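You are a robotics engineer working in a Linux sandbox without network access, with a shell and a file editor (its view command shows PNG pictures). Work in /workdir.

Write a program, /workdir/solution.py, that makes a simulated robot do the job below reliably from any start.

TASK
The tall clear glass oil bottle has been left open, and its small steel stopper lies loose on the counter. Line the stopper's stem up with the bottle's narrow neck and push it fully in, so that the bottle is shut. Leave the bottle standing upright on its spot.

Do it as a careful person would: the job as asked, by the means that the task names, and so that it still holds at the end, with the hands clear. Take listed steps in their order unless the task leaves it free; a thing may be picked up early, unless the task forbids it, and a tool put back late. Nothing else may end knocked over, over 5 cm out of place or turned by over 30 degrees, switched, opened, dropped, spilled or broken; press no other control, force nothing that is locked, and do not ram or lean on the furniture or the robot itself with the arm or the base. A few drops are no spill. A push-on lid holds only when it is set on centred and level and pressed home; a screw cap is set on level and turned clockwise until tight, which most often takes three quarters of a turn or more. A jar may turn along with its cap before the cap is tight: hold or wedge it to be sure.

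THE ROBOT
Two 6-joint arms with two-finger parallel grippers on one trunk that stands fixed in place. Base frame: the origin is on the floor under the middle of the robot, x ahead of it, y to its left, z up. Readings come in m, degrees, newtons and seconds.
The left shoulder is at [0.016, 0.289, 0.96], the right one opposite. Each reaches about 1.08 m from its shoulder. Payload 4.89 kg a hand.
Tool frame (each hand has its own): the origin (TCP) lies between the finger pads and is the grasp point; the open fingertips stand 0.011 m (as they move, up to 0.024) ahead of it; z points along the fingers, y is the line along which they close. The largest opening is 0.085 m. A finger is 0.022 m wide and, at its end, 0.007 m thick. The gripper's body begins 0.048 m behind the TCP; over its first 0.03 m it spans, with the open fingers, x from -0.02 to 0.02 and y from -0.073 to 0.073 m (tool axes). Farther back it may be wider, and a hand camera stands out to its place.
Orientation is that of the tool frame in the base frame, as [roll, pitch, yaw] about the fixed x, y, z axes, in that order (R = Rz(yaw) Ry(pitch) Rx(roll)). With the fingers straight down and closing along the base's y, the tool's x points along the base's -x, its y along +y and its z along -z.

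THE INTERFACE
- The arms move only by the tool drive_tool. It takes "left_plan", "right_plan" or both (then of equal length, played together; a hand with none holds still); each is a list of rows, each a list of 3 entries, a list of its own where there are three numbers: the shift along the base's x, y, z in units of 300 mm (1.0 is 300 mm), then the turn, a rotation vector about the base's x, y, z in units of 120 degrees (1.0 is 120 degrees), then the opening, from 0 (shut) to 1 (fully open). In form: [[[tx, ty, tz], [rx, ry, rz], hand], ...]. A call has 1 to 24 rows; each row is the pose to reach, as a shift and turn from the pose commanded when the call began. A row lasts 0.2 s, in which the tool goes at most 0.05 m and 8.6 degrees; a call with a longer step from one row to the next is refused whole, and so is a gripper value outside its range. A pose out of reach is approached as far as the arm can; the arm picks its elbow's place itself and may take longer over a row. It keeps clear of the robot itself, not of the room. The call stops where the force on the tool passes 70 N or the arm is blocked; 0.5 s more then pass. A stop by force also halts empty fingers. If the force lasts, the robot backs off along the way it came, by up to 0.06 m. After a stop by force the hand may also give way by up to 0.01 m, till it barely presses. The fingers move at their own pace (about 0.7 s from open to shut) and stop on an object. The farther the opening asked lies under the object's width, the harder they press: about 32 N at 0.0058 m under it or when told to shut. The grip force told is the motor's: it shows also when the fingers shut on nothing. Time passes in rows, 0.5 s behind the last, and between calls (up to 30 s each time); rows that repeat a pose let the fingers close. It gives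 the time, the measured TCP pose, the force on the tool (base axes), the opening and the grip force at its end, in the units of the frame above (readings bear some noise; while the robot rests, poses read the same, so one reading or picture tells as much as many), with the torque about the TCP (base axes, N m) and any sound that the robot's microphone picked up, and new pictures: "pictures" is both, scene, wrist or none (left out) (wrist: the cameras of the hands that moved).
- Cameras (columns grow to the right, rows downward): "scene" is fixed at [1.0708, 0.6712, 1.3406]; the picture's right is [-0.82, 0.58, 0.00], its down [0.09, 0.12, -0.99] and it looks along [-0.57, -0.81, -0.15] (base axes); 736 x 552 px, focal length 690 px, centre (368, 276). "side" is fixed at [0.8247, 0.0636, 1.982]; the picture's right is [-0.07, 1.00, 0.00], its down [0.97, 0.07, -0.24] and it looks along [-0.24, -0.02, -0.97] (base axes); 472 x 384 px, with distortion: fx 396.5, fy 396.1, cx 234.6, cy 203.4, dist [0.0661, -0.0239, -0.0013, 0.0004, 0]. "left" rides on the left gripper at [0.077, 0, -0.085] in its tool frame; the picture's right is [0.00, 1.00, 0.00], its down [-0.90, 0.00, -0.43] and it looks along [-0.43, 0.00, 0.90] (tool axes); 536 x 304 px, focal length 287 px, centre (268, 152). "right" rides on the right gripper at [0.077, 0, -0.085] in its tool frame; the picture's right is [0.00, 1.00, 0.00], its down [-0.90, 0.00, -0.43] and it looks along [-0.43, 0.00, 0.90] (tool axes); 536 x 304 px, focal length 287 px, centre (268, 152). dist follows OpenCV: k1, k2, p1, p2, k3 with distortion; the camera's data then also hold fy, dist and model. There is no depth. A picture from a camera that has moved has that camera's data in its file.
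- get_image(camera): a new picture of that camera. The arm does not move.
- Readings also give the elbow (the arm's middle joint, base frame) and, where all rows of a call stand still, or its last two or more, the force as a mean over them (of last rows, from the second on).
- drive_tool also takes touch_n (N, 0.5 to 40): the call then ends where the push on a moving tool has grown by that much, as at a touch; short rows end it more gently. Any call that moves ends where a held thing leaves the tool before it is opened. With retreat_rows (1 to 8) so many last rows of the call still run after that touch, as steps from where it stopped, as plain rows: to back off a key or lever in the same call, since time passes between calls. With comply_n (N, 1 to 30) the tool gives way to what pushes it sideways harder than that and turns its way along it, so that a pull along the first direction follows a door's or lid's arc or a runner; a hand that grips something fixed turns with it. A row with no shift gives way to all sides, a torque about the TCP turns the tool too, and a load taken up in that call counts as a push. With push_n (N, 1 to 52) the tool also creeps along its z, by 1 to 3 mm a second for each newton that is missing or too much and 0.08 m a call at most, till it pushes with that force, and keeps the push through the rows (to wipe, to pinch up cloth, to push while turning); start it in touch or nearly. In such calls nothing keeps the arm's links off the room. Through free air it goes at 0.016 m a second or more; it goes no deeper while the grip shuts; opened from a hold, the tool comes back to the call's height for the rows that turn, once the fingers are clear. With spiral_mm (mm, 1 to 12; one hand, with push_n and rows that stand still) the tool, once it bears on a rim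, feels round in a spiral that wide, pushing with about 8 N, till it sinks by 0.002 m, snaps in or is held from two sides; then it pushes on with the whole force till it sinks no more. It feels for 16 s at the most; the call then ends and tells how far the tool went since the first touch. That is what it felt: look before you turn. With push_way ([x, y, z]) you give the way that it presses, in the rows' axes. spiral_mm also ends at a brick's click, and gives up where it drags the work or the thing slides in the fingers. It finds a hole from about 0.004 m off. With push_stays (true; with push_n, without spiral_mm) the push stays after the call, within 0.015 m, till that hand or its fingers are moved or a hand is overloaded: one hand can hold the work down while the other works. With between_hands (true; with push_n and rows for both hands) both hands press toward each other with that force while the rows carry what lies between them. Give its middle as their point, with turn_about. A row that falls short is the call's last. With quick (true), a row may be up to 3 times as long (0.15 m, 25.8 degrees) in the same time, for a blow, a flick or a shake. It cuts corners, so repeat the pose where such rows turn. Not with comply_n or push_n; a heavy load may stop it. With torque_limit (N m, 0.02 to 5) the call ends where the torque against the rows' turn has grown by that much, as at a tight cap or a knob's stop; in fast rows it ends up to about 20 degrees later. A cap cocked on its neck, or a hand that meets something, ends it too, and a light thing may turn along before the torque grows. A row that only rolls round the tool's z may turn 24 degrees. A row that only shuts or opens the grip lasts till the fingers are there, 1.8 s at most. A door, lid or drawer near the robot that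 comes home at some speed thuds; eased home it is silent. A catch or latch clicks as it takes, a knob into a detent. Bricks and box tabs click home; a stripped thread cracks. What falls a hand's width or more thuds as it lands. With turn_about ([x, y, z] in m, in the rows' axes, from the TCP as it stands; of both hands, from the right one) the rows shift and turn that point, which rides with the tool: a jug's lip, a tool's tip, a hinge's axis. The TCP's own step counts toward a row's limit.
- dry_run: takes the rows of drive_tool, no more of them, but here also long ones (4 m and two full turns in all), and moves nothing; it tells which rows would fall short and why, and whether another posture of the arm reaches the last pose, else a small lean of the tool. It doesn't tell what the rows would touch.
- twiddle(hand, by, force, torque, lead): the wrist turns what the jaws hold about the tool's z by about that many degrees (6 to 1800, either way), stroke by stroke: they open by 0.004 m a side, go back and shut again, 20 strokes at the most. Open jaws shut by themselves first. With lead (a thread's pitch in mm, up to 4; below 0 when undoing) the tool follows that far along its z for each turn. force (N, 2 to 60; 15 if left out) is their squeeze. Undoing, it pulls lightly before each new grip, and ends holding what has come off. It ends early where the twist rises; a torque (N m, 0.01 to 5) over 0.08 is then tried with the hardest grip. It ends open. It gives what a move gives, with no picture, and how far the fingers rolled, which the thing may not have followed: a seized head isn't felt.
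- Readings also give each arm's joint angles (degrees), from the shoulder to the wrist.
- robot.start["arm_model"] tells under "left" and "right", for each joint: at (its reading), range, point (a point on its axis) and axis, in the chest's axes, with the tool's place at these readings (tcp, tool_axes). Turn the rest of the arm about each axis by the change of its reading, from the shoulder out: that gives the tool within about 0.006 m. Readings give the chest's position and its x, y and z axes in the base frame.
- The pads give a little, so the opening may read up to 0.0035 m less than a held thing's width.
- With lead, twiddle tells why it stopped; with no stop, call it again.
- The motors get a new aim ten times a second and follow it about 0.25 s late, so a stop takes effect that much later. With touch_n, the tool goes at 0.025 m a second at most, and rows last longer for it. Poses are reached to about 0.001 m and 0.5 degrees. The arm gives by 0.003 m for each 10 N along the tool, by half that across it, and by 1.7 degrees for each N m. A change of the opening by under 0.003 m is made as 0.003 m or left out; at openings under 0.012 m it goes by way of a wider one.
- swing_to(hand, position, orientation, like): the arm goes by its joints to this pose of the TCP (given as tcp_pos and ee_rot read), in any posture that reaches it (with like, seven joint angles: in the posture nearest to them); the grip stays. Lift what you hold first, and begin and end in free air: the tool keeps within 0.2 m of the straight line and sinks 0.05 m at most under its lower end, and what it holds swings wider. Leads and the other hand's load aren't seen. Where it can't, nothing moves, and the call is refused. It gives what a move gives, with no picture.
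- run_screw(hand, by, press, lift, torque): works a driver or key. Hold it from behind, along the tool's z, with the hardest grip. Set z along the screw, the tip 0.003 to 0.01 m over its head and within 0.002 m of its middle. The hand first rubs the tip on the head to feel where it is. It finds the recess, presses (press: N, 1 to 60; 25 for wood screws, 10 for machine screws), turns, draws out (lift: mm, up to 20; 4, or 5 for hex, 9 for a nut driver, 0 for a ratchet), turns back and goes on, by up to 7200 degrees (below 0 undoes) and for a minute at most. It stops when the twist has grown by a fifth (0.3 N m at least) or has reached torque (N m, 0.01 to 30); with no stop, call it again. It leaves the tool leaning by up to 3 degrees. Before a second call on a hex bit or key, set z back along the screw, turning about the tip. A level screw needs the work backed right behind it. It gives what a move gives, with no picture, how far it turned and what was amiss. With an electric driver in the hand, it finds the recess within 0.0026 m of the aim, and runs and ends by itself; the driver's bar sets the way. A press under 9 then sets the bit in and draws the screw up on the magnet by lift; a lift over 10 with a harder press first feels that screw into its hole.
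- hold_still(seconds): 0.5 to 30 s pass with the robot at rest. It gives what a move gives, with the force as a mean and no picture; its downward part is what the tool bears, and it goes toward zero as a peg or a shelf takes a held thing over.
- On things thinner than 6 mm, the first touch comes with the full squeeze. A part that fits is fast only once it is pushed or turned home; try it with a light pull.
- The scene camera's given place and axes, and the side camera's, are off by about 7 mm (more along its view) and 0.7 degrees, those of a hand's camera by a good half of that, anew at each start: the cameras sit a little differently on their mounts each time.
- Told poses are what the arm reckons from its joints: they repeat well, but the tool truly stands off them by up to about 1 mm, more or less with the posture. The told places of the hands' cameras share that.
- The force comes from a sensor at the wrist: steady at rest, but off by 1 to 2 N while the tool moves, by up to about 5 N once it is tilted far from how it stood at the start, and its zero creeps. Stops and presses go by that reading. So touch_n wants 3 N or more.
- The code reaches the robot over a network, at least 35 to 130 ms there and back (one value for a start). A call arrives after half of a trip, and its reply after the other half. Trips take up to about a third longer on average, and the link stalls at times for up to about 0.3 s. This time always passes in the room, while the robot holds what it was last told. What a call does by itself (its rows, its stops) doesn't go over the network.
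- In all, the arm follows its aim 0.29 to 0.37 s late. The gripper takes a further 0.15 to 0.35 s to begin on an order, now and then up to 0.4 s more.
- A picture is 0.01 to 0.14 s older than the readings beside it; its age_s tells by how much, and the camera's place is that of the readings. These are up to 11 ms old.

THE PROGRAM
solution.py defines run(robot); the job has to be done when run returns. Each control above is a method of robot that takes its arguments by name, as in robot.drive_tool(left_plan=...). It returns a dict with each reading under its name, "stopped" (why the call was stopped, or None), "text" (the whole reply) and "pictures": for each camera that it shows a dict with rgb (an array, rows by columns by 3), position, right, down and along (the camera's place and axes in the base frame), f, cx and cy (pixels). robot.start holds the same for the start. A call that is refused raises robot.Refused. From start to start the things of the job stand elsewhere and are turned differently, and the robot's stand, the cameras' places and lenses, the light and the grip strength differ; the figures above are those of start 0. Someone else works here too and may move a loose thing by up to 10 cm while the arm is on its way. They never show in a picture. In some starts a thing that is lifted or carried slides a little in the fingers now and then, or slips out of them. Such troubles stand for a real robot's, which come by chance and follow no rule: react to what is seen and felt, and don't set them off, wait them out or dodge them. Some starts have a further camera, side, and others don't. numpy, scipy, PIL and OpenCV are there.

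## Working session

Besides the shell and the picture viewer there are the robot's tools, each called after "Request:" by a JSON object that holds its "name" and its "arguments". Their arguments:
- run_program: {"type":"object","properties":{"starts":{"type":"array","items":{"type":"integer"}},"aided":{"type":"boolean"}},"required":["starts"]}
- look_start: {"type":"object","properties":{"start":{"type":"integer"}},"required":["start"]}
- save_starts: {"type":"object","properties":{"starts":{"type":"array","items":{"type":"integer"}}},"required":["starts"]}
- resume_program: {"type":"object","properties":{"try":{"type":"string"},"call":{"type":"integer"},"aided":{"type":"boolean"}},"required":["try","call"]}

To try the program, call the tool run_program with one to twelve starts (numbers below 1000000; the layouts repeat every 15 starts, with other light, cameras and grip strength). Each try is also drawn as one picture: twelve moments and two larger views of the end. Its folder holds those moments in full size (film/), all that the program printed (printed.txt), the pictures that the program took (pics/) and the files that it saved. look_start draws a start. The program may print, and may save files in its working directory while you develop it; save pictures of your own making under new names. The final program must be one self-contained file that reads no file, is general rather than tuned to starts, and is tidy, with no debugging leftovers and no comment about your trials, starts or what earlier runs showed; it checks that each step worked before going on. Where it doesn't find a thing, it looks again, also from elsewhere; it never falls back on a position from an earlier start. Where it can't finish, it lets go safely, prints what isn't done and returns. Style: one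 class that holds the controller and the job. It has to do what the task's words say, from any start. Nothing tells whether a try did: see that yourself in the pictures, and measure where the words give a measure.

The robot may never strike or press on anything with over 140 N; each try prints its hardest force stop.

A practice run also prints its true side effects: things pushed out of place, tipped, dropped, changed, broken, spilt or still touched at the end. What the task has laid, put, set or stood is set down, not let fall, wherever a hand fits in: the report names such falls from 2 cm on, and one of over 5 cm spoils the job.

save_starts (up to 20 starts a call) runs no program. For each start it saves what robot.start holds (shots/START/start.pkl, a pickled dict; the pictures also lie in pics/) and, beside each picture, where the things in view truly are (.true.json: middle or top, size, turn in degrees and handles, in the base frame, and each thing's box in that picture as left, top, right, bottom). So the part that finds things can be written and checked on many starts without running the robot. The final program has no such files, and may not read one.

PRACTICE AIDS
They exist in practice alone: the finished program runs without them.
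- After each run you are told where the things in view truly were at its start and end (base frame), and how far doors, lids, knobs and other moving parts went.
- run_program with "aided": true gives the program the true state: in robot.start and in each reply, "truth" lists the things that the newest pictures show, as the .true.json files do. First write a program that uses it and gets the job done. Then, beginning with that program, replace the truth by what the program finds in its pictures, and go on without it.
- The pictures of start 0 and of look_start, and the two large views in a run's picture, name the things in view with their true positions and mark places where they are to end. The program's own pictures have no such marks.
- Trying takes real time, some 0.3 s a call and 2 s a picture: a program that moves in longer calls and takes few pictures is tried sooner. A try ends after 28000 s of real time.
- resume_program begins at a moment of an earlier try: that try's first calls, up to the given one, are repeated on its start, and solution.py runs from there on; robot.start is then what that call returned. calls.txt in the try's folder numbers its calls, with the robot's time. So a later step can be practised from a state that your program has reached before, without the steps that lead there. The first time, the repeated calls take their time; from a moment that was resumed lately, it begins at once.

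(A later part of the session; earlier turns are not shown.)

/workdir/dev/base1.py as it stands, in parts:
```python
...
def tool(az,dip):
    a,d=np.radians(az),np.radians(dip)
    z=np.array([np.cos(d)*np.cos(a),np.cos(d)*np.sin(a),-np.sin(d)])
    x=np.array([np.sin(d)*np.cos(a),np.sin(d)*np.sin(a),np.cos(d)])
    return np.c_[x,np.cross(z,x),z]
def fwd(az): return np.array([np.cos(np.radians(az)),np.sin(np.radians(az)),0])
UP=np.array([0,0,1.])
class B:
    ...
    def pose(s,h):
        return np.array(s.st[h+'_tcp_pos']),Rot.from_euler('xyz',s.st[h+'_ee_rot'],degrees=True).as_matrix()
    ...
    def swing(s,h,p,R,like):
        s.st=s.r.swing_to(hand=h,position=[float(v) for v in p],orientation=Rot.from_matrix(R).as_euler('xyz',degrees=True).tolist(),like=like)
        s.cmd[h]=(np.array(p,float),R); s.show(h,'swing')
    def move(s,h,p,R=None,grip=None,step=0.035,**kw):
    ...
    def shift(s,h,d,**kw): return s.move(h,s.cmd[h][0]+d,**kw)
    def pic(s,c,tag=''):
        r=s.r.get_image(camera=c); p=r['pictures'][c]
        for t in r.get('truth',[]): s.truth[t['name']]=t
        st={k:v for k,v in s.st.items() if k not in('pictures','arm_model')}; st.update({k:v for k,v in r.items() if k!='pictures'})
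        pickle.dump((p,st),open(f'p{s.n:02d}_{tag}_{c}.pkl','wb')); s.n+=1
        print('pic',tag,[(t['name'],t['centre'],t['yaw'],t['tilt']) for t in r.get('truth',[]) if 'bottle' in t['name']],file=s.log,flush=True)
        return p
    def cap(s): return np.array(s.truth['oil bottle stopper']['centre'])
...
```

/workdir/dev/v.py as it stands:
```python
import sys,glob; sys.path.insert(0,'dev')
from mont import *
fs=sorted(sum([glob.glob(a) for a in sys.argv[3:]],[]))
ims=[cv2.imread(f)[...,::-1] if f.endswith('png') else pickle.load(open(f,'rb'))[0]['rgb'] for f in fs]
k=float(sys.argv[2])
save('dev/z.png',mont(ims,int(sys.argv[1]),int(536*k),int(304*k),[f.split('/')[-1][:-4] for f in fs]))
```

View /workdir/dev/z.png

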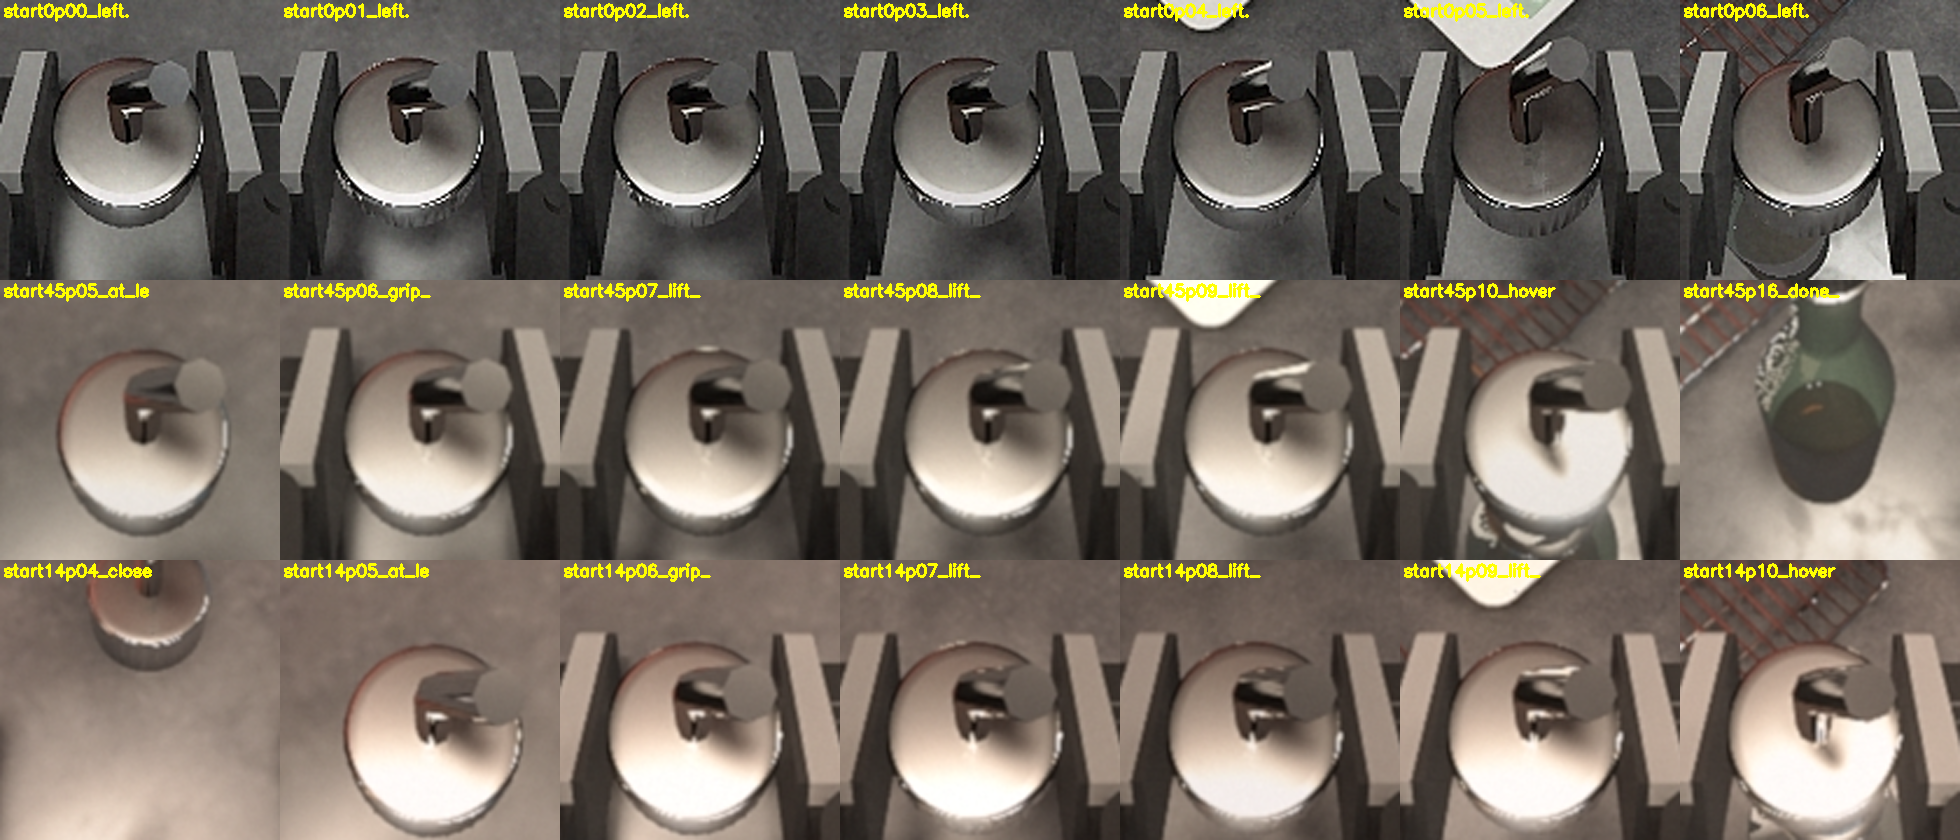

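```bash
cd /workdir; cat > dev/e5.py <<'E'
def run(robot):
    b=B(robot)
    R=tool(35,85)@np.diag([-1,-1,1.])
    G=np.array([0.85,-0.07,0.940])
    b.swing('right',G+[-0.02,-0.02,0.15],R,[15,40,0,40,80,90,0])
    b.move('right',G+[0,0,0.07],R,grip=0.7); b.pic('right','near')
    G=b.cap()*[1,1,0]+[0,0,0.940]
    b.move('right',G,R,step=0.015)
    b.move('right',G,grip=0.0); b.pic('right','grip')
    def inhand():
        p,Rt=b.pose('right'); t=b.truth['oil bottle stopper']
        print(*((b.cap()-p)@Rt*1000).round().astype(int),t['tilt'],end='|')
    inhand()
    for d in ([-0.04,-0.02,0.09],[-0.04,-0.02,0.09],[-0.04,-0.02,0.09],[0,0.15,0],[0,-0.15,0]):
        if not b.shift('right',d,step=0.02): print('LOST',b.st['time'],b.st['right_tcp_pos'],b.st['stopped']); return
        b.pic('right','lift'); inhand()
E
cat dev/base1.py dev/e5.py > solution.py
```

```text
(no output)
```

Request:
{"name": "run_program", "arguments": {"starts": [0,5,7,45], "aided": true}}

```text
start 0: the program ran to its end; ended at 18 s after 16 calls; force stops 0; side effects: oil bottle/cap is still touched; picture: runs/008_start0/film.png
truly, at the start (base frame, m): glass oil bottle middle [0.887, 0.124, 1.048], turned 52.0 degrees
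truly, at the end (base frame, m): glass oil bottle middle [0.887, 0.124, 1.048], turned 52.0 degrees; oil bottle stopper middle [0.728, -0.14, 1.217], turned -92.0 degrees; kitchen scale tare button middle [0.999, -0.285, 0.933], slid to -0.0 (shut 0.0, open 0.002)
truly, parts that move: kitchen scale tare button slides from 0 (shut) to 2 (open) mm: -0 at the start, -0 to -0 on the way, -0 at the end; cutlery drawer slides from 0 (shut) to 420 (open) mm: 0 at the start, 0 to 0 on the way, 0 at the end
-1 0 -6 0|0 0 -6 0|0 1 -6 0|0 1 -6 0|0 0 -5 0|0 0 -8 1|

start 5: the program ran to its end; ended at 19 s after 16 calls; force stops 0; side effects: oil bottle/cap is still touched; picture: runs/008_start5/film.png
truly, at the start (base frame, m): glass oil bottle middle [0.874, 0.131, 1.048], turned 130.0 degrees
truly, at the end (base frame, m): glass oil bottle middle [0.874, 0.131, 1.048], turned 130.0 degrees; oil bottle stopper middle [0.728, -0.14, 1.215], turned -90.0 degrees; kitchen scale tare button middle [0.999, -0.285, 0.933], slid to -0.0 (shut 0.0, open 0.002)
truly, parts that move: kitchen scale tare button slides from 0 (shut) to 2 (open) mm: -0 at the start, -0 to -0 on the way, -0 at the end; cutlery drawer slides from 0 (shut) to 420 (open) mm: 0 at the start, 0 to 0 on the way, 0 at the end
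0 0 -6 0|-1 0 -6 0|0 0 -6 0|-1 0 -6 0|0 0 -6 0|0 0 -6 1|

start 7: the program ran to its end; ended at 17 s after 16 calls; force stops 0; side effects: oil bottle/cap is still touched; picture: runs/008_start7/film.png
truly, at the start (base frame, m): glass oil bottle middle [0.892, 0.182, 1.048], turned -16.0 degrees
truly, at the end (base frame, m): glass oil bottle middle [0.892, 0.182, 1.048], turned -16.0 degrees; oil bottle stopper middle [0.727, -0.141, 1.222], turned -93.0 degrees; kitchen scale tare button middle [0.999, -0.285, 0.933], slid to -0.0 (shut 0.0, open 0.002)
truly, parts that move: kitchen scale tare button slides from 0 (shut) to 2 (open) mm: -0 at the start, -0 to -0 on the way, -0 at the end; cutlery drawer slides from 0 (shut) to 420 (open) mm: 0 at the start, 0 to 0 on the way, 0 at the end
0 0 -7 0|0 0 -9 1|1 0 -13 2|0 -1 -14 2|0 0 -14 2|0 0 -14 2|

start 45: the program ran to its end; ended at 9 s after 7 calls; force stops 0; side effects: none; picture: runs/008_start45/film.png
truly, at the start (base frame, m): glass oil bottle middle [0.887, 0.124, 1.048], turned 52.0 degrees
truly, at the end (base frame, m): glass oil bottle middle [0.887, 0.124, 1.048], turned 52.0 degrees; oil bottle stopper middle [0.795, -0.097, 0.947], turned -61.0 degrees; kitchen scale tare button middle [0.999, -0.285, 0.933], slid to -0.0 (shut 0.0, open 0.002); kitchen scale middle [1.085, -0.23, 0.923], turned -90.0 degrees; cutlery drawer middle [0.915, 0.07, 0.743], slid to 0.0 (shut 0.0, open 0.42); cooling rack middle [1.105, 0.11, 0.923], turned -90.0 degrees; measuring jug middle [1.05, -0.44, 0.976], turned -120.0 degrees
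truly, parts that move: kitchen scale tare button slides from 0 (shut) to 2 (open) mm: -0 at the start, -0 to -0 on the way, -0 at the end; cutlery drawer slides from 0 (shut) to 420 (open) mm: 0 at the start, 0 to 0 on the way, 0 at the end
0 0 -6 0|LOST 8.8 [0.81, -0.0904, 1.0301] stopped in row 6 (right hand): the held thing left the tool; the commanded pose is now the measured one
```

```bash
cd /workdir; cat > dev/e6.py <<'E'
VARS=[(35,0.006),(35,0.0),(25,0.003),(50,0.006),(80,0.002)]
def run(robot):
    b=B(robot); h='right'; az=40; f=fwd(az)
    b.swing(h,[0.74,-0.16,1.05],tool(az,35),[5,30,0,100,180,60,160]); b.pic(h,'near')
    out=open('events.txt','w')
    def look():
        r=robot.get_image(camera=h)
        for t in r['truth']: b.truth[t['name']]=t
        p,Rt=b.pose(h); t=b.truth['oil bottle stopper']
        return np.r_[(b.cap()-p)@np.c_[f,np.cross(UP,f),UP]*1000,t['tilt']]
    for k in range(15):
        dip,a=VARS[k%len(VARS)]; R=tool(az,dip); d=np.radians(dip)
        look()
        if b.truth['oil bottle stopper']['tilt']>10: print('tipped',b.truth['oil bottle stopper']['centre'],b.truth['oil bottle stopper']['tilt']); return
        G=b.cap()*[1,1,0]+[0,0,0.914+0.001+0.011*np.cos(d)+0.023*np.sin(d)]-a*f
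        b.move(h,G-0.05*R[:,2]+[0,0,0.02],R,grip=0.75); b.move(h,G,step=0.02); b.move(h,G,grip=0.0)
        o=look(); ev=[]; P=np.array([0.78,-0.10,G[2]+0.035])
        pts=[G+[0,0,0.035]]+[P+[0,-0.05,0],P+[0,0.05,0]]*3+[P]
        ok=True
        for i,p in enumerate(pts):
            ok=b.move(h,p,step=0.02)
            if not ok: ev.append(f'{i}:LOST'); break
            n=look()
            if np.abs(n-o).max()>1.8: ev.append(f'{i}:'+','.join(str(int(round(v))) for v in n-o)); o=n
        print(dip,a,' '.join(ev),file=out,flush=True)
        if ok: b.shift(h,[0,0,-0.05],touch_n=4)
        b.shift(h,[0,0,0],grip=0.75); b.move(h,b.cmd[h][0]-0.06*R[:,2]+[0,0,0.05])
E
cat dev/base1.py dev/e6.py > solution.py
```

```text
(no output)
```

Request:
{"name": "run_program", "arguments": {"starts": [0,5,7,45], "aided": true}}

```text
start 0: the program ran to its end; ended at 47 s after 45 calls; force stops 0; side effects: none; picture: runs/009_start0/film.png
truly, at the start (base frame, m): glass oil bottle middle [0.887, 0.124, 1.048], turned 52.0 degrees
truly, at the end (base frame, m): glass oil bottle middle [0.887, 0.124, 1.048], turned 52.0 degrees; oil bottle stopper middle [0.871, -0.074, 0.929], turned 151.0 degrees; kitchen scale tare button middle [0.999, -0.285, 0.933], slid to -0.0 (shut 0.0, open 0.002); kitchen scale middle [1.085, -0.23, 0.923], turned -90.0 degrees; measuring jug middle [1.05, -0.44, 0.976], turned -120.0 degrees; cutlery drawer middle [0.915, 0.07, 0.743], slid to 0.0 (shut 0.0, open 0.42)
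truly, parts that move: kitchen scale tare button slides from 0 (shut) to 2 (open) mm: -0 at the start, -0 to -0 on the way, -0 at the end; cutlery drawer slides from 0 (shut) to 420 (open) mm: 0 at the start, 0 to 0 on the way, 0 at the end
tipped [0.872, -0.074, 0.929] 90

start 5: the program ran to its end; ended at 18 s after 17 calls; force stops 0; side effects: none; picture: runs/009_start5/film.png
truly, at the start (base frame, m): glass oil bottle middle [0.874, 0.131, 1.048], turned 130.0 degrees
truly, at the end (base frame, m): glass oil bottle middle [0.874, 0.131, 1.048], turned 130.0 degrees; oil bottle stopper middle [0.855, 0.005, 0.925], turned -94.0 degrees; kitchen scale tare button middle [0.999, -0.285, 0.933], slid to -0.0 (shut 0.0, open 0.002); cutlery drawer middle [0.915, 0.07, 0.743], slid to 0.0 (shut 0.0, open 0.42); kitchen scale middle [1.085, -0.23, 0.923], turned -90.0 degrees; cooling rack middle [1.105, 0.11, 0.923], turned -90.0 degrees
truly, parts that move: kitchen scale tare button slides from 0 (shut) to 2 (open) mm: -0 at the start, -0 to -0 on the way, -0 at the end; cutlery drawer slides from 0 (shut) to 420 (open) mm: 0 at the start, 0 to 0 on the way, 0 at the end
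tipped [0.855, 0.005, 0.925] 106

start 7: the program ran to its end; ended at 15 s after 15 calls; force stops 0; side effects: none; picture: runs/009_start7/film.png
truly, at the start (base frame, m): glass oil bottle middle [0.892, 0.182, 1.048], turned -16.0 degrees
truly, at the end (base frame, m): glass oil bottle middle [0.892, 0.182, 1.048], turned -16.0 degrees; oil bottle stopper middle [0.838, -0.082, 0.922], turned -26.0 degrees; kitchen scale tare button middle [0.999, -0.285, 0.933], slid to -0.0 (shut 0.0, open 0.002); kitchen scale middle [1.085, -0.23, 0.923], turned -90.0 degrees; measuring jug middle [1.05, -0.44, 0.976], turned -120.0 degrees; cutlery drawer middle [0.915, 0.07, 0.743], slid to 0.0 (shut 0.0, open 0.42)
truly, parts that move: kitchen scale tare button slides from 0 (shut) to 2 (open) mm: -0 at the start, -0 to -0 on the way, -0 at the end; cutlery drawer slides from 0 (shut) to 420 (open) mm: 0 at the start, 0 to 0 on the way, 0 at the end
tipped [0.838, -0.082, 0.922] 116

start 45: the program ran to its end; ended at 359 s after 342 calls; force stops 0; side effects: oil bottle/cap on the floor; picture: runs/009_start45/film.png
truly, at the start (base frame, m): glass oil bottle middle [0.887, 0.124, 1.048], turned 52.0 degrees
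truly, at the end (base frame, m): glass oil bottle middle [0.887, 0.124, 1.048], turned 52.0 degrees; kitchen scale tare button middle [0.999, -0.285, 0.933], slid to -0.0 (shut 0.0, open 0.002); kitchen scale middle [1.085, -0.23, 0.923], turned -90.0 degrees; cutlery drawer middle [0.915, 0.07, 0.743], slid to 0.0 (shut 0.0, open 0.42); cooling rack middle [1.105, 0.11, 0.923], turned -90.0 degrees; measuring jug middle [1.05, -0.44, 0.976], turned -120.0 degrees
truly, parts that move: kitchen scale tare button slides from 0 (shut) to 2 (open) mm: -0 at the start, -0 to -0 on the way, -0 at the end; cutlery drawer slides from 0 (shut) to 420 (open) mm: 0 at the start, 0 to 0 on the way, 0 at the end
```

```bash
cd /workdir; for d in runs/009_*; do echo $d; cat $d/events.txt | tr '\n' '|'; echo; done
```

```text
runs/009_start0
35 0.006 |35 0.0 5:LOST|
runs/009_start45
35 0.006 |35 0.0 |25 0.003 |50 0.006 5:LOST|80 0.002 |35 0.006 |35 0.0 1:LOST|25 0.003 0:0,0,-35,0 1:35,39,0,0 2:-64,-76,0,0 3:65,76,0,0 4:-65,-77,0,0 5:64,77,0,0 6:-64,-77,0,0 7:32,38,0,0|50 0.006 0:0,0,-35,0 1:32,39,0,0 2:-65,-77,0,0 3:65,76,1,0 4:-65,-76,0,0 5:65,77,0,0 6:-64,-77,-1,0 7:32,38,0,0|80 0.002 0:0,0,-35,0 1:36,38,0,0 2:-64,-76,0,0 3:63,77,-1,0 4:-64,-77,1,0 5:65,76,-1,0 6:-64,-77,0,0 7:33,39,0,0|35 0.006 0:0,0,-35,0 1:32,39,1,0 2:-64,-77,0,0 3:64,77,0,0 4:-65,-77,-1,0 5:64,78,0,0 6:-63,-77,0,0 7:32,38,0,0|35 0.0 0:0,0,-35,0 1:38,38,0,0 2:-64,-77,-1,0 3:64,77,0,0 4:-64,-76,0,0 5:65,77,0,0 6:-64,-77,0,0 7:32,39,0,0|25 0.003 0:0,0,-35,0 1:35,39,0,0 2:-64,-77,0,0 3:65,76,0,0 4:-64,-77,0,0 5:64,77,0,0 6:-64,-76,0,0 7:32,38,0,0|50 0.006 0:0,0,-35,0 1:32,39,-1,0 2:-64,-77,0,0 3:65,76,0,0 4:-64,-76,0,0 5:64,77,0,0 6:-65,-77,0,0 7:33,38,0,0|80 0.002 0:0,0,-35,0 1:36,39,0,0 2:-65,-77,-1,0 3:64,77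,0,0 4:-65,-76,1,0 5:64,77,-1,0 6:-64,-77,0,0 7:32,38,0,0|
runs/009_start5
35 0.006 2:77,2,-55,104 3:LOST|
runs/009_start7
35 0.006 1:78,16,-55,105 2:LOST|
```

```bash
cd /workdir; cat > dev/e6.py <<'E'
import os,random
def run(robot):
    rnd=random.Random(os.urandom(8))
    b=B(robot); h='right'; az=40; f=fwd(az)
    dip,a,g=rnd.choice(VARS); R=tool(az,dip); d=np.radians(dip)
    b.swing(h,[0.74,-0.16,1.05],R,[5,30,0,100,180,60,160] if dip>22 else [0,20,0,100,20,-50,0])
    robot.hold_still(seconds=0.5+rnd.random())
    def look():
        r=robot.get_image(camera=h)
        for t in r['truth']: b.truth[t['name']]=t
        p,Rt=b.pose(h); t=b.truth['oil bottle stopper']
        return np.r_[(b.cap()-p)@np.c_[f,np.cross(UP,f),UP]*1000,t['tilt']]
    G=np.array([0.85,-0.07,0.914+0.001+0.011*np.cos(d)+0.023*np.sin(d)])-a*f
    b.move(h,G-0.05*R[:,2]+[0,0,0.02],R,grip=0.75); look()
    G[:2]=(b.cap()-a*f)[:2]
    b.move(h,G,step=0.02); b.move(h,G,grip=g)
    o=look(); ev=[]; P=np.array([0.78,-0.10,1.0])
    pts=[G+[0,0,0.1]]+[P+[0,-0.1,0],P+[0,0.1,0]]*5
    for i,p in enumerate(pts):
        ok=b.move(h,p,step=0.02)
        n=look()
        if not ok or b.st[h+'_width']<0.02: ev.append(f'{i}:LOST'); break
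        if np.abs(n-o).max()>1.8: ev.append(f'{i}:'+','.join(str(int(round(v))) for v in (n-o)[[0,2,3]])); o=n
    print(dip,a,g,' '.join(ev),file=open('events.txt','w'),flush=True)
VARS=[(18,0.0,0),(18,0.008,0),(18,-0.006,0),(80,0.002,0)]
E
cat dev/base1.py dev/e6.py > solution.py
```

```text
(no output)
```

Request:
{"name": "run_program", "arguments": {"starts": [5,7,0,5,7,0,5,7,0,5,7,45], "aided": true}}

```text
start 5: the program ran to its end; ended at 32 s after 23 calls; force stops 0; side effects: none; picture: runs/010_start5/film.png
truly, at the start (base frame, m): glass oil bottle middle [0.874, 0.131, 1.048], turned 130.0 degrees
truly, at the end (base frame, m): glass oil bottle middle [0.874, 0.131, 1.048], turned 130.0 degrees; oil bottle stopper middle [0.856, -0.107, 0.924], turned -53.0 degrees; kitchen scale tare button middle [0.999, -0.285, 0.933], slid to -0.0 (shut 0.0, open 0.002); kitchen scale middle [1.085, -0.23, 0.923], turned -90.0 degrees; measuring jug middle [1.05, -0.44, 0.976], turned -120.0 degrees; cutlery drawer middle [0.915, 0.07, 0.743], slid to 0.0 (shut 0.0, open 0.42); pantry drawer middle [0.913, -0.53, 0.743], slid to 0.0 (shut 0.0, open 0.42)
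truly, parts that move: kitchen scale tare button slides from 0 (shut) to 2 (open) mm: -0 at the start, -0 to -0 on the way, -0 at the end; cutlery drawer slides from 0 (shut) to 420 (open) mm: 0 at the start, 0 to 0 on the way, 0 at the end; linen drawer slides from 0 (shut) to 420 (open) mm: 0 at the start, 0 to 0 on the way, 0 at the end; pantry drawer slides from 0 (shut) to 420 (open) mm: 0 at the start, 0 to 0 on the way, 0 at the end

start 7: the program ran to its end; ended at 24 s after 19 calls; force stops 0; side effects: none; picture: runs/010_start7/film.png
truly, at the start (base frame, m): glass oil bottle middle [0.892, 0.182, 1.048], turned -16.0 degrees
truly, at the end (base frame, m): glass oil bottle middle [0.892, 0.182, 1.048], turned -16.0 degrees; oil bottle stopper middle [0.838, -0.027, 0.925], turned -78.0 degrees; kitchen scale tare button middle [0.999, -0.285, 0.933], slid to -0.0 (shut 0.0, open 0.002); kitchen scale middle [1.085, -0.23, 0.923], turned -90.0 degrees; cutlery drawer middle [0.915, 0.07, 0.743], slid to 0.0 (shut 0.0, open 0.42); cooling rack middle [1.105, 0.11, 0.923], turned -90.0 degrees; measuring jug middle [1.05, -0.44, 0.976], turned -120.0 degrees
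truly, parts that move: kitchen scale tare button slides from 0 (shut) to 2 (open) mm: -0 at the start, -0 to -0 on the way, -0 at the end; cutlery drawer slides from 0 (shut) to 420 (open) mm: 0 at the start, 0 to 0 on the way, 0 at the end; linen drawer slides from 0 (shut) to 420 (open) mm: 0 at the start, 0 to 0 on the way, 0 at the end; pantry drawer slides from 0 (shut) to 420 (open) mm: 0 at the start, 0 to 0 on the way, 0 at the end

start 0: the program ran to its end; ended at 22 s after 17 calls; force stops 0; side effects: none; picture: runs/010_start0/film.png
truly, at the start (base frame, m): glass oil bottle middle [0.887, 0.124, 1.048], turned 52.0 degrees
truly, at the end (base frame, m): glass oil bottle middle [0.887, 0.124, 1.048], turned 52.0 degrees; oil bottle stopper middle [0.862, -0.093, 0.926], turned -133.0 degrees; kitchen scale tare button middle [0.999, -0.285, 0.933], slid to -0.0 (shut 0.0, open 0.002); kitchen scale middle [1.085, -0.23, 0.923], turned -90.0 degrees; cutlery drawer middle [0.915, 0.07, 0.743], slid to 0.0 (shut 0.0, open 0.42); cooling rack middle [1.105, 0.11, 0.923], turned -90.0 degrees; measuring jug middle [1.05, -0.44, 0.976], turned -120.0 degrees
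truly, parts that move: kitchen scale tare button slides from 0 (shut) to 2 (open) mm: -0 at the start, -0 to -0 on the way, -0 at the end; cutlery drawer slides from 0 (shut) to 420 (open) mm: 0 at the start, 0 to 0 on the way, 0 at the end; linen drawer slides from 0 (shut) to 420 (open) mm: 0 at the start, 0 to 0 on the way, 0 at the end; pantry drawer slides from 0 (shut) to 420 (open) mm: 0 at the start, 0 to 0 on the way, 0 at the end

start 45: the program ran to its end; ended at 13 s after 11 calls; force stops 0; side effects: none; picture: runs/010_start45/film.png
truly, at the start (base frame, m): glass oil bottle middle [0.887, 0.124, 1.048], turned 52.0 degrees
truly, at the end (base frame, m): glass oil bottle middle [0.887, 0.124, 1.048], turned 52.0 degrees; oil bottle stopper middle [0.834, -0.11, 0.946], turned -91.0 degrees; kitchen scale tare button middle [0.999, -0.285, 0.933], slid to -0.0 (shut 0.0, open 0.002); kitchen scale middle [1.085, -0.23, 0.923], turned -90.0 degrees; cutlery drawer middle [0.915, 0.07, 0.743], slid to 0.0 (shut 0.0, open 0.42); measuring jug middle [1.05, -0.44, 0.976], turned -120.0 degrees; cooling rack middle [1.105, 0.11, 0.923], turned -90.0 degrees
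truly, parts that move: kitchen scale tare button slides from 0 (shut) to 2 (open) mm: -0 at the start, -0 to -0 on the way, -0 at the end; cutlery drawer slides from 0 (shut) to 420 (open) mm: 0 at the start, 0 to 0 on the way, 0 at the end; linen drawer slides from 0 (shut) to 420 (open) mm: 0 at the start, 0 to 0 on the way, 0 at the end
```

```bash
cd /workdir; for d in runs/010_*; do echo $d $(cat $d/events.txt); done
```

```text
runs/010_start0 18 0.0 0 0:0,0,2 4:LOST
runs/010_start45 18 -0.006 0 0:0,0,2 1:LOST
runs/010_start5 18 0.0 0 0:0,-1,2 6:-1,1,3 7:LOST
runs/010_start7 18 -0.006 0 0:0,0,2 5:LOST
```

```bash
cd /workdir; sed -i 's/^VARS=.*/VARS=[(35,0.004,0.0292\/0.085)]/' dev/e6.py; sed -i "s/    o=look(); ev=\[\];/    b.move(h,G); o=look(); ev=[str(b.st[h+'_width']),str(b.st[h+'_grip_force'])];/; s/or b.st\[h+'_width'\]<0.02:/or np.abs(n-o).max()>25:/" dev/e6.py; cat dev/base1.py dev/e6.py > solution.py
```

```text
(no output)
```

Request:
{"name": "run_program", "arguments": {"starts": [5,7,0,45], "aided": true}}

```text
start 5: the program ran to its end; ended at 13 s after 10 calls; force stops 0; side effects: none; picture: runs/011_start5/film.png
truly, at the start (base frame, m): glass oil bottle middle [0.874, 0.131, 1.048], turned 130.0 degrees
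truly, at the end (base frame, m): glass oil bottle middle [0.874, 0.131, 1.048], turned 130.0 degrees; oil bottle stopper middle [0.85, -0.07, 0.946], turned -93.0 degrees; kitchen scale tare button middle [0.999, -0.285, 0.933], slid to -0.0 (shut 0.0, open 0.002); kitchen scale middle [1.085, -0.23, 0.923], turned -90.0 degrees; cutlery drawer middle [0.915, 0.07, 0.743], slid to 0.0 (shut 0.0, open 0.42); cooling rack middle [1.105, 0.11, 0.923], turned -90.0 degrees; measuring jug middle [1.05, -0.44, 0.976], turned -120.0 degrees
truly, parts that move: kitchen scale tare button slides from 0 (shut) to 2 (open) mm: -0 at the start, -0 to -0 on the way, -0 at the end; cutlery drawer slides from 0 (shut) to 420 (open) mm: 0 at the start, 0 to 0 on the way, 0 at the end

start 7: the program ran to its end; ended at 13 s after 10 calls; force stops 0; side effects: none; picture: runs/011_start7/film.png
truly, at the start (base frame, m): glass oil bottle middle [0.892, 0.182, 1.048], turned -16.0 degrees
truly, at the end (base frame, m): glass oil bottle middle [0.892, 0.182, 1.048], turned -16.0 degrees; oil bottle stopper middle [0.85, -0.07, 0.946], turned -93.0 degrees; kitchen scale tare button middle [0.999, -0.285, 0.933], slid to -0.0 (shut 0.0, open 0.002); kitchen scale middle [1.085, -0.23, 0.923], turned -90.0 degrees; cutlery drawer middle [0.915, 0.07, 0.743], slid to 0.0 (shut 0.0, open 0.42); cooling rack middle [1.105, 0.11, 0.923], turned -90.0 degrees; measuring jug middle [1.05, -0.44, 0.976], turned -120.0 degrees
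truly, parts that move: kitchen scale tare button slides from 0 (shut) to 2 (open) mm: -0 at the start, -0 to -0 on the way, -0 at the end; cutlery drawer slides from 0 (shut) to 420 (open) mm: 0 at the start, 0 to 0 on the way, 0 at the end

start 0: the program ran to its end; ended at 13 s after 10 calls; force stops 0; side effects: none; picture: runs/011_start0/film.png
truly, at the start (base frame, m): glass oil bottle middle [0.887, 0.124, 1.048], turned 52.0 degrees
truly, at the end (base frame, m): glass oil bottle middle [0.887, 0.124, 1.048], turned 52.0 degrees; oil bottle stopper middle [0.85, -0.07, 0.946], turned -92.0 degrees; kitchen scale tare button middle [0.999, -0.285, 0.933], slid to -0.0 (shut 0.0, open 0.002); kitchen scale middle [1.085, -0.23, 0.923], turned -90.0 degrees; cutlery drawer middle [0.915, 0.07, 0.743], slid to 0.0 (shut 0.0, open 0.42); cooling rack middle [1.105, 0.11, 0.923], turned -90.0 degrees; measuring jug middle [1.05, -0.44, 0.976], turned -120.0 degrees
truly, parts that move: kitchen scale tare button slides from 0 (shut) to 2 (open) mm: -0 at the start, -0 to -0 on the way, -0 at the end; cutlery drawer slides from 0 (shut) to 420 (open) mm: 0 at the start, 0 to 0 on the way, 0 at the end

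start 45: the program ran to its end; ended at 13 s after 10 calls; force stops 0; side effects: none; picture: runs/011_start45/film.png
truly, at the start (base frame, m): glass oil bottle middle [0.887, 0.124, 1.048], turned 52.0 degrees
truly, at the end (base frame, m): glass oil bottle middle [0.887, 0.124, 1.048], turned 52.0 degrees; oil bottle stopper middle [0.851, -0.07, 0.946], turned -92.0 degrees; kitchen scale tare button middle [0.999, -0.285, 0.933], slid to -0.0 (shut 0.0, open 0.002); kitchen scale middle [1.085, -0.23, 0.923], turned -90.0 degrees; cutlery drawer middle [0.915, 0.07, 0.743], slid to 0.0 (shut 0.0, open 0.42); cooling rack middle [1.105, 0.11, 0.923], turned -90.0 degrees; measuring jug middle [1.05, -0.44, 0.976], turned -120.0 degrees
truly, parts that move: kitchen scale tare button slides from 0 (shut) to 2 (open) mm: -0 at the start, -0 to -0 on the way, -0 at the end; cutlery drawer slides from 0 (shut) to 420 (open) mm: 0 at the start, 0 to 0 on the way, 0 at the end
```

```bash
cd /workdir; for d in runs/011_*; do echo $d $(cat $d/events.txt); done
```

```text
runs/011_start0 35 0.004 0.34352941176470586 0.0293 0.0 0:LOST
runs/011_start45 35 0.004 0.34352941176470586 0.0293 0.1 0:LOST
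runs/011_start5 35 0.004 0.34352941176470586 0.0291 0.1 0:LOST
runs/011_start7 35 0.004 0.34352941176470586 0.0293 0.0 0:LOST
```

```bash
cd /workdir; sed -i 's/^VARS=.*/VARS=[(35,0.004,0.0280\/0.085)]/' dev/e6.py; cat dev/base1.py dev/e6.py > solution.py
```

```text
(no output)
```

Request:
{"name": "run_program", "arguments": {"starts": [5,7,0,45], "aided": true}}

```text
start 5: the program ran to its end; ended at 41 s after 30 calls; force stops 0; side effects: oil bottle/cap is still touched; picture: runs/012_start5/film.png
truly, at the start (base frame, m): glass oil bottle middle [0.874, 0.131, 1.048], turned 130.0 degrees
truly, at the end (base frame, m): glass oil bottle middle [0.874, 0.131, 1.048], turned 130.0 degrees; oil bottle stopper middle [0.783, 0.003, 1.008], turned -90.0 degrees; cutlery drawer middle [0.915, 0.07, 0.743], slid to 0.0 (shut 0.0, open 0.42); cooling rack middle [1.105, 0.11, 0.923], turned -90.0 degrees; kitchen scale tare button middle [0.999, -0.285, 0.933], slid to -0.0 (shut 0.0, open 0.002); kitchen scale middle [1.085, -0.23, 0.923], turned -90.0 degrees
truly, parts that move: kitchen scale tare button slides from 0 (shut) to 2 (open) mm: -0 at the start, -0 to -0 on the way, -0 at the end; cutlery drawer slides from 0 (shut) to 420 (open) mm: 0 at the start, 0 to 0 on the way, 0 at the end; pantry drawer slides from 0 (shut) to 420 (open) mm: 0 at the start, 0 to 0 on the way, 0 at the end

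start 7: the program ran to its end; ended at 39 s after 30 calls; force stops 0; side effects: oil bottle/cap is still touched; picture: runs/012_start7/film.png
truly, at the start (base frame, m): glass oil bottle middle [0.892, 0.182, 1.048], turned -16.0 degrees
truly, at the end (base frame, m): glass oil bottle middle [0.892, 0.182, 1.048], turned -16.0 degrees; oil bottle stopper middle [0.783, 0.003, 1.009], turned -90.0 degrees; cutlery drawer middle [0.915, 0.07, 0.743], slid to 0.0 (shut 0.0, open 0.42); cooling rack middle [1.105, 0.11, 0.923], turned -90.0 degrees; kitchen scale tare button middle [0.999, -0.285, 0.933], slid to -0.0 (shut 0.0, open 0.002); kitchen scale middle [1.085, -0.23, 0.923], turned -90.0 degrees
truly, parts that move: kitchen scale tare button slides from 0 (shut) to 2 (open) mm: -0 at the start, -0 to -0 on the way, -0 at the end; cutlery drawer slides from 0 (shut) to 420 (open) mm: 0 at the start, 0 to 0 on the way, 0 at the end; pantry drawer slides from 0 (shut) to 420 (open) mm: 0 at the start, 0 to 0 on the way, 0 at the end

start 0: the program ran to its end; ended at 40 s after 30 calls; force stops 0; side effects: oil bottle/cap is still touched; picture: runs/012_start0/film.png
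truly, at the start (base frame, m): glass oil bottle middle [0.887, 0.124, 1.048], turned 52.0 degrees
truly, at the end (base frame, m): glass oil bottle middle [0.887, 0.124, 1.048], turned 52.0 degrees; oil bottle stopper middle [0.782, 0.003, 1.008], turned -90.0 degrees; cutlery drawer middle [0.915, 0.07, 0.743], slid to 0.0 (shut 0.0, open 0.42); cooling rack middle [1.105, 0.11, 0.923], turned -90.0 degrees; kitchen scale tare button middle [0.999, -0.285, 0.933], slid to -0.0 (shut 0.0, open 0.002); kitchen scale middle [1.085, -0.23, 0.923], turned -90.0 degrees
truly, parts that move: kitchen scale tare button slides from 0 (shut) to 2 (open) mm: -0 at the start, -0 to -0 on the way, -0 at the end; cutlery drawer slides from 0 (shut) to 420 (open) mm: 0 at the start, 0 to 0 on the way, 0 at the end; pantry drawer slides from 0 (shut) to 420 (open) mm: 0 at the start, 0 to 0 on the way, 0 at the end

start 45: the program ran to its end; ended at 41 s after 30 calls; force stops 0; side effects: oil bottle/cap is still touched; picture: runs/012_start45/film.png
truly, at the start (base frame, m): glass oil bottle middle [0.887, 0.124, 1.048], turned 52.0 degrees
truly, at the end (base frame, m): glass oil bottle middle [0.887, 0.124, 1.048], turned 52.0 degrees; oil bottle stopper middle [0.783, 0.002, 1.008], turned -90.0 degrees; cutlery drawer middle [0.915, 0.07, 0.743], slid to 0.0 (shut 0.0, open 0.42); cooling rack middle [1.105, 0.11, 0.923], turned -90.0 degrees; kitchen scale tare button middle [0.999, -0.285, 0.933], slid to -0.0 (shut 0.0, open 0.002); kitchen scale middle [1.085, -0.23, 0.923], turned -90.0 degrees
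truly, parts that move: kitchen scale tare button slides from 0 (shut) to 2 (open) mm: -0 at the start, -0 to -0 on the way, -0 at the end; cutlery drawer slides from 0 (shut) to 420 (open) mm: 0 at the start, 0 to 0 on the way, 0 at the end; pantry drawer slides from 0 (shut) to 420 (open) mm: 0 at the start, 0 to 0 on the way, 0 at the end
```

```bash
cd /workdir; for d in runs/012_*; do echo $d $(cat $d/events.txt); done
```

```text
runs/012_start0 35 0.004 0.32941176470588235 0.0293 1.9
runs/012_start45 35 0.004 0.32941176470588235 0.0293 1.4
runs/012_start5 35 0.004 0.32941176470588235 0.0291 0.8
runs/012_start7 35 0.004 0.32941176470588235 0.0293 2.2
```

```bash
cd /workdir
python3 dev/v.py 3 1.2 'runs/007_start7/p*lost_left.pkl' 'runs/007_start7/p00*' 'runs/007_start7/p01*' 'runs/007_start11/p00*' 'runs/007_start11/p01*' 'runs/007_start11/p02*' 'runs/007_start11/p1[12]*'
```

```text
(no output)
```

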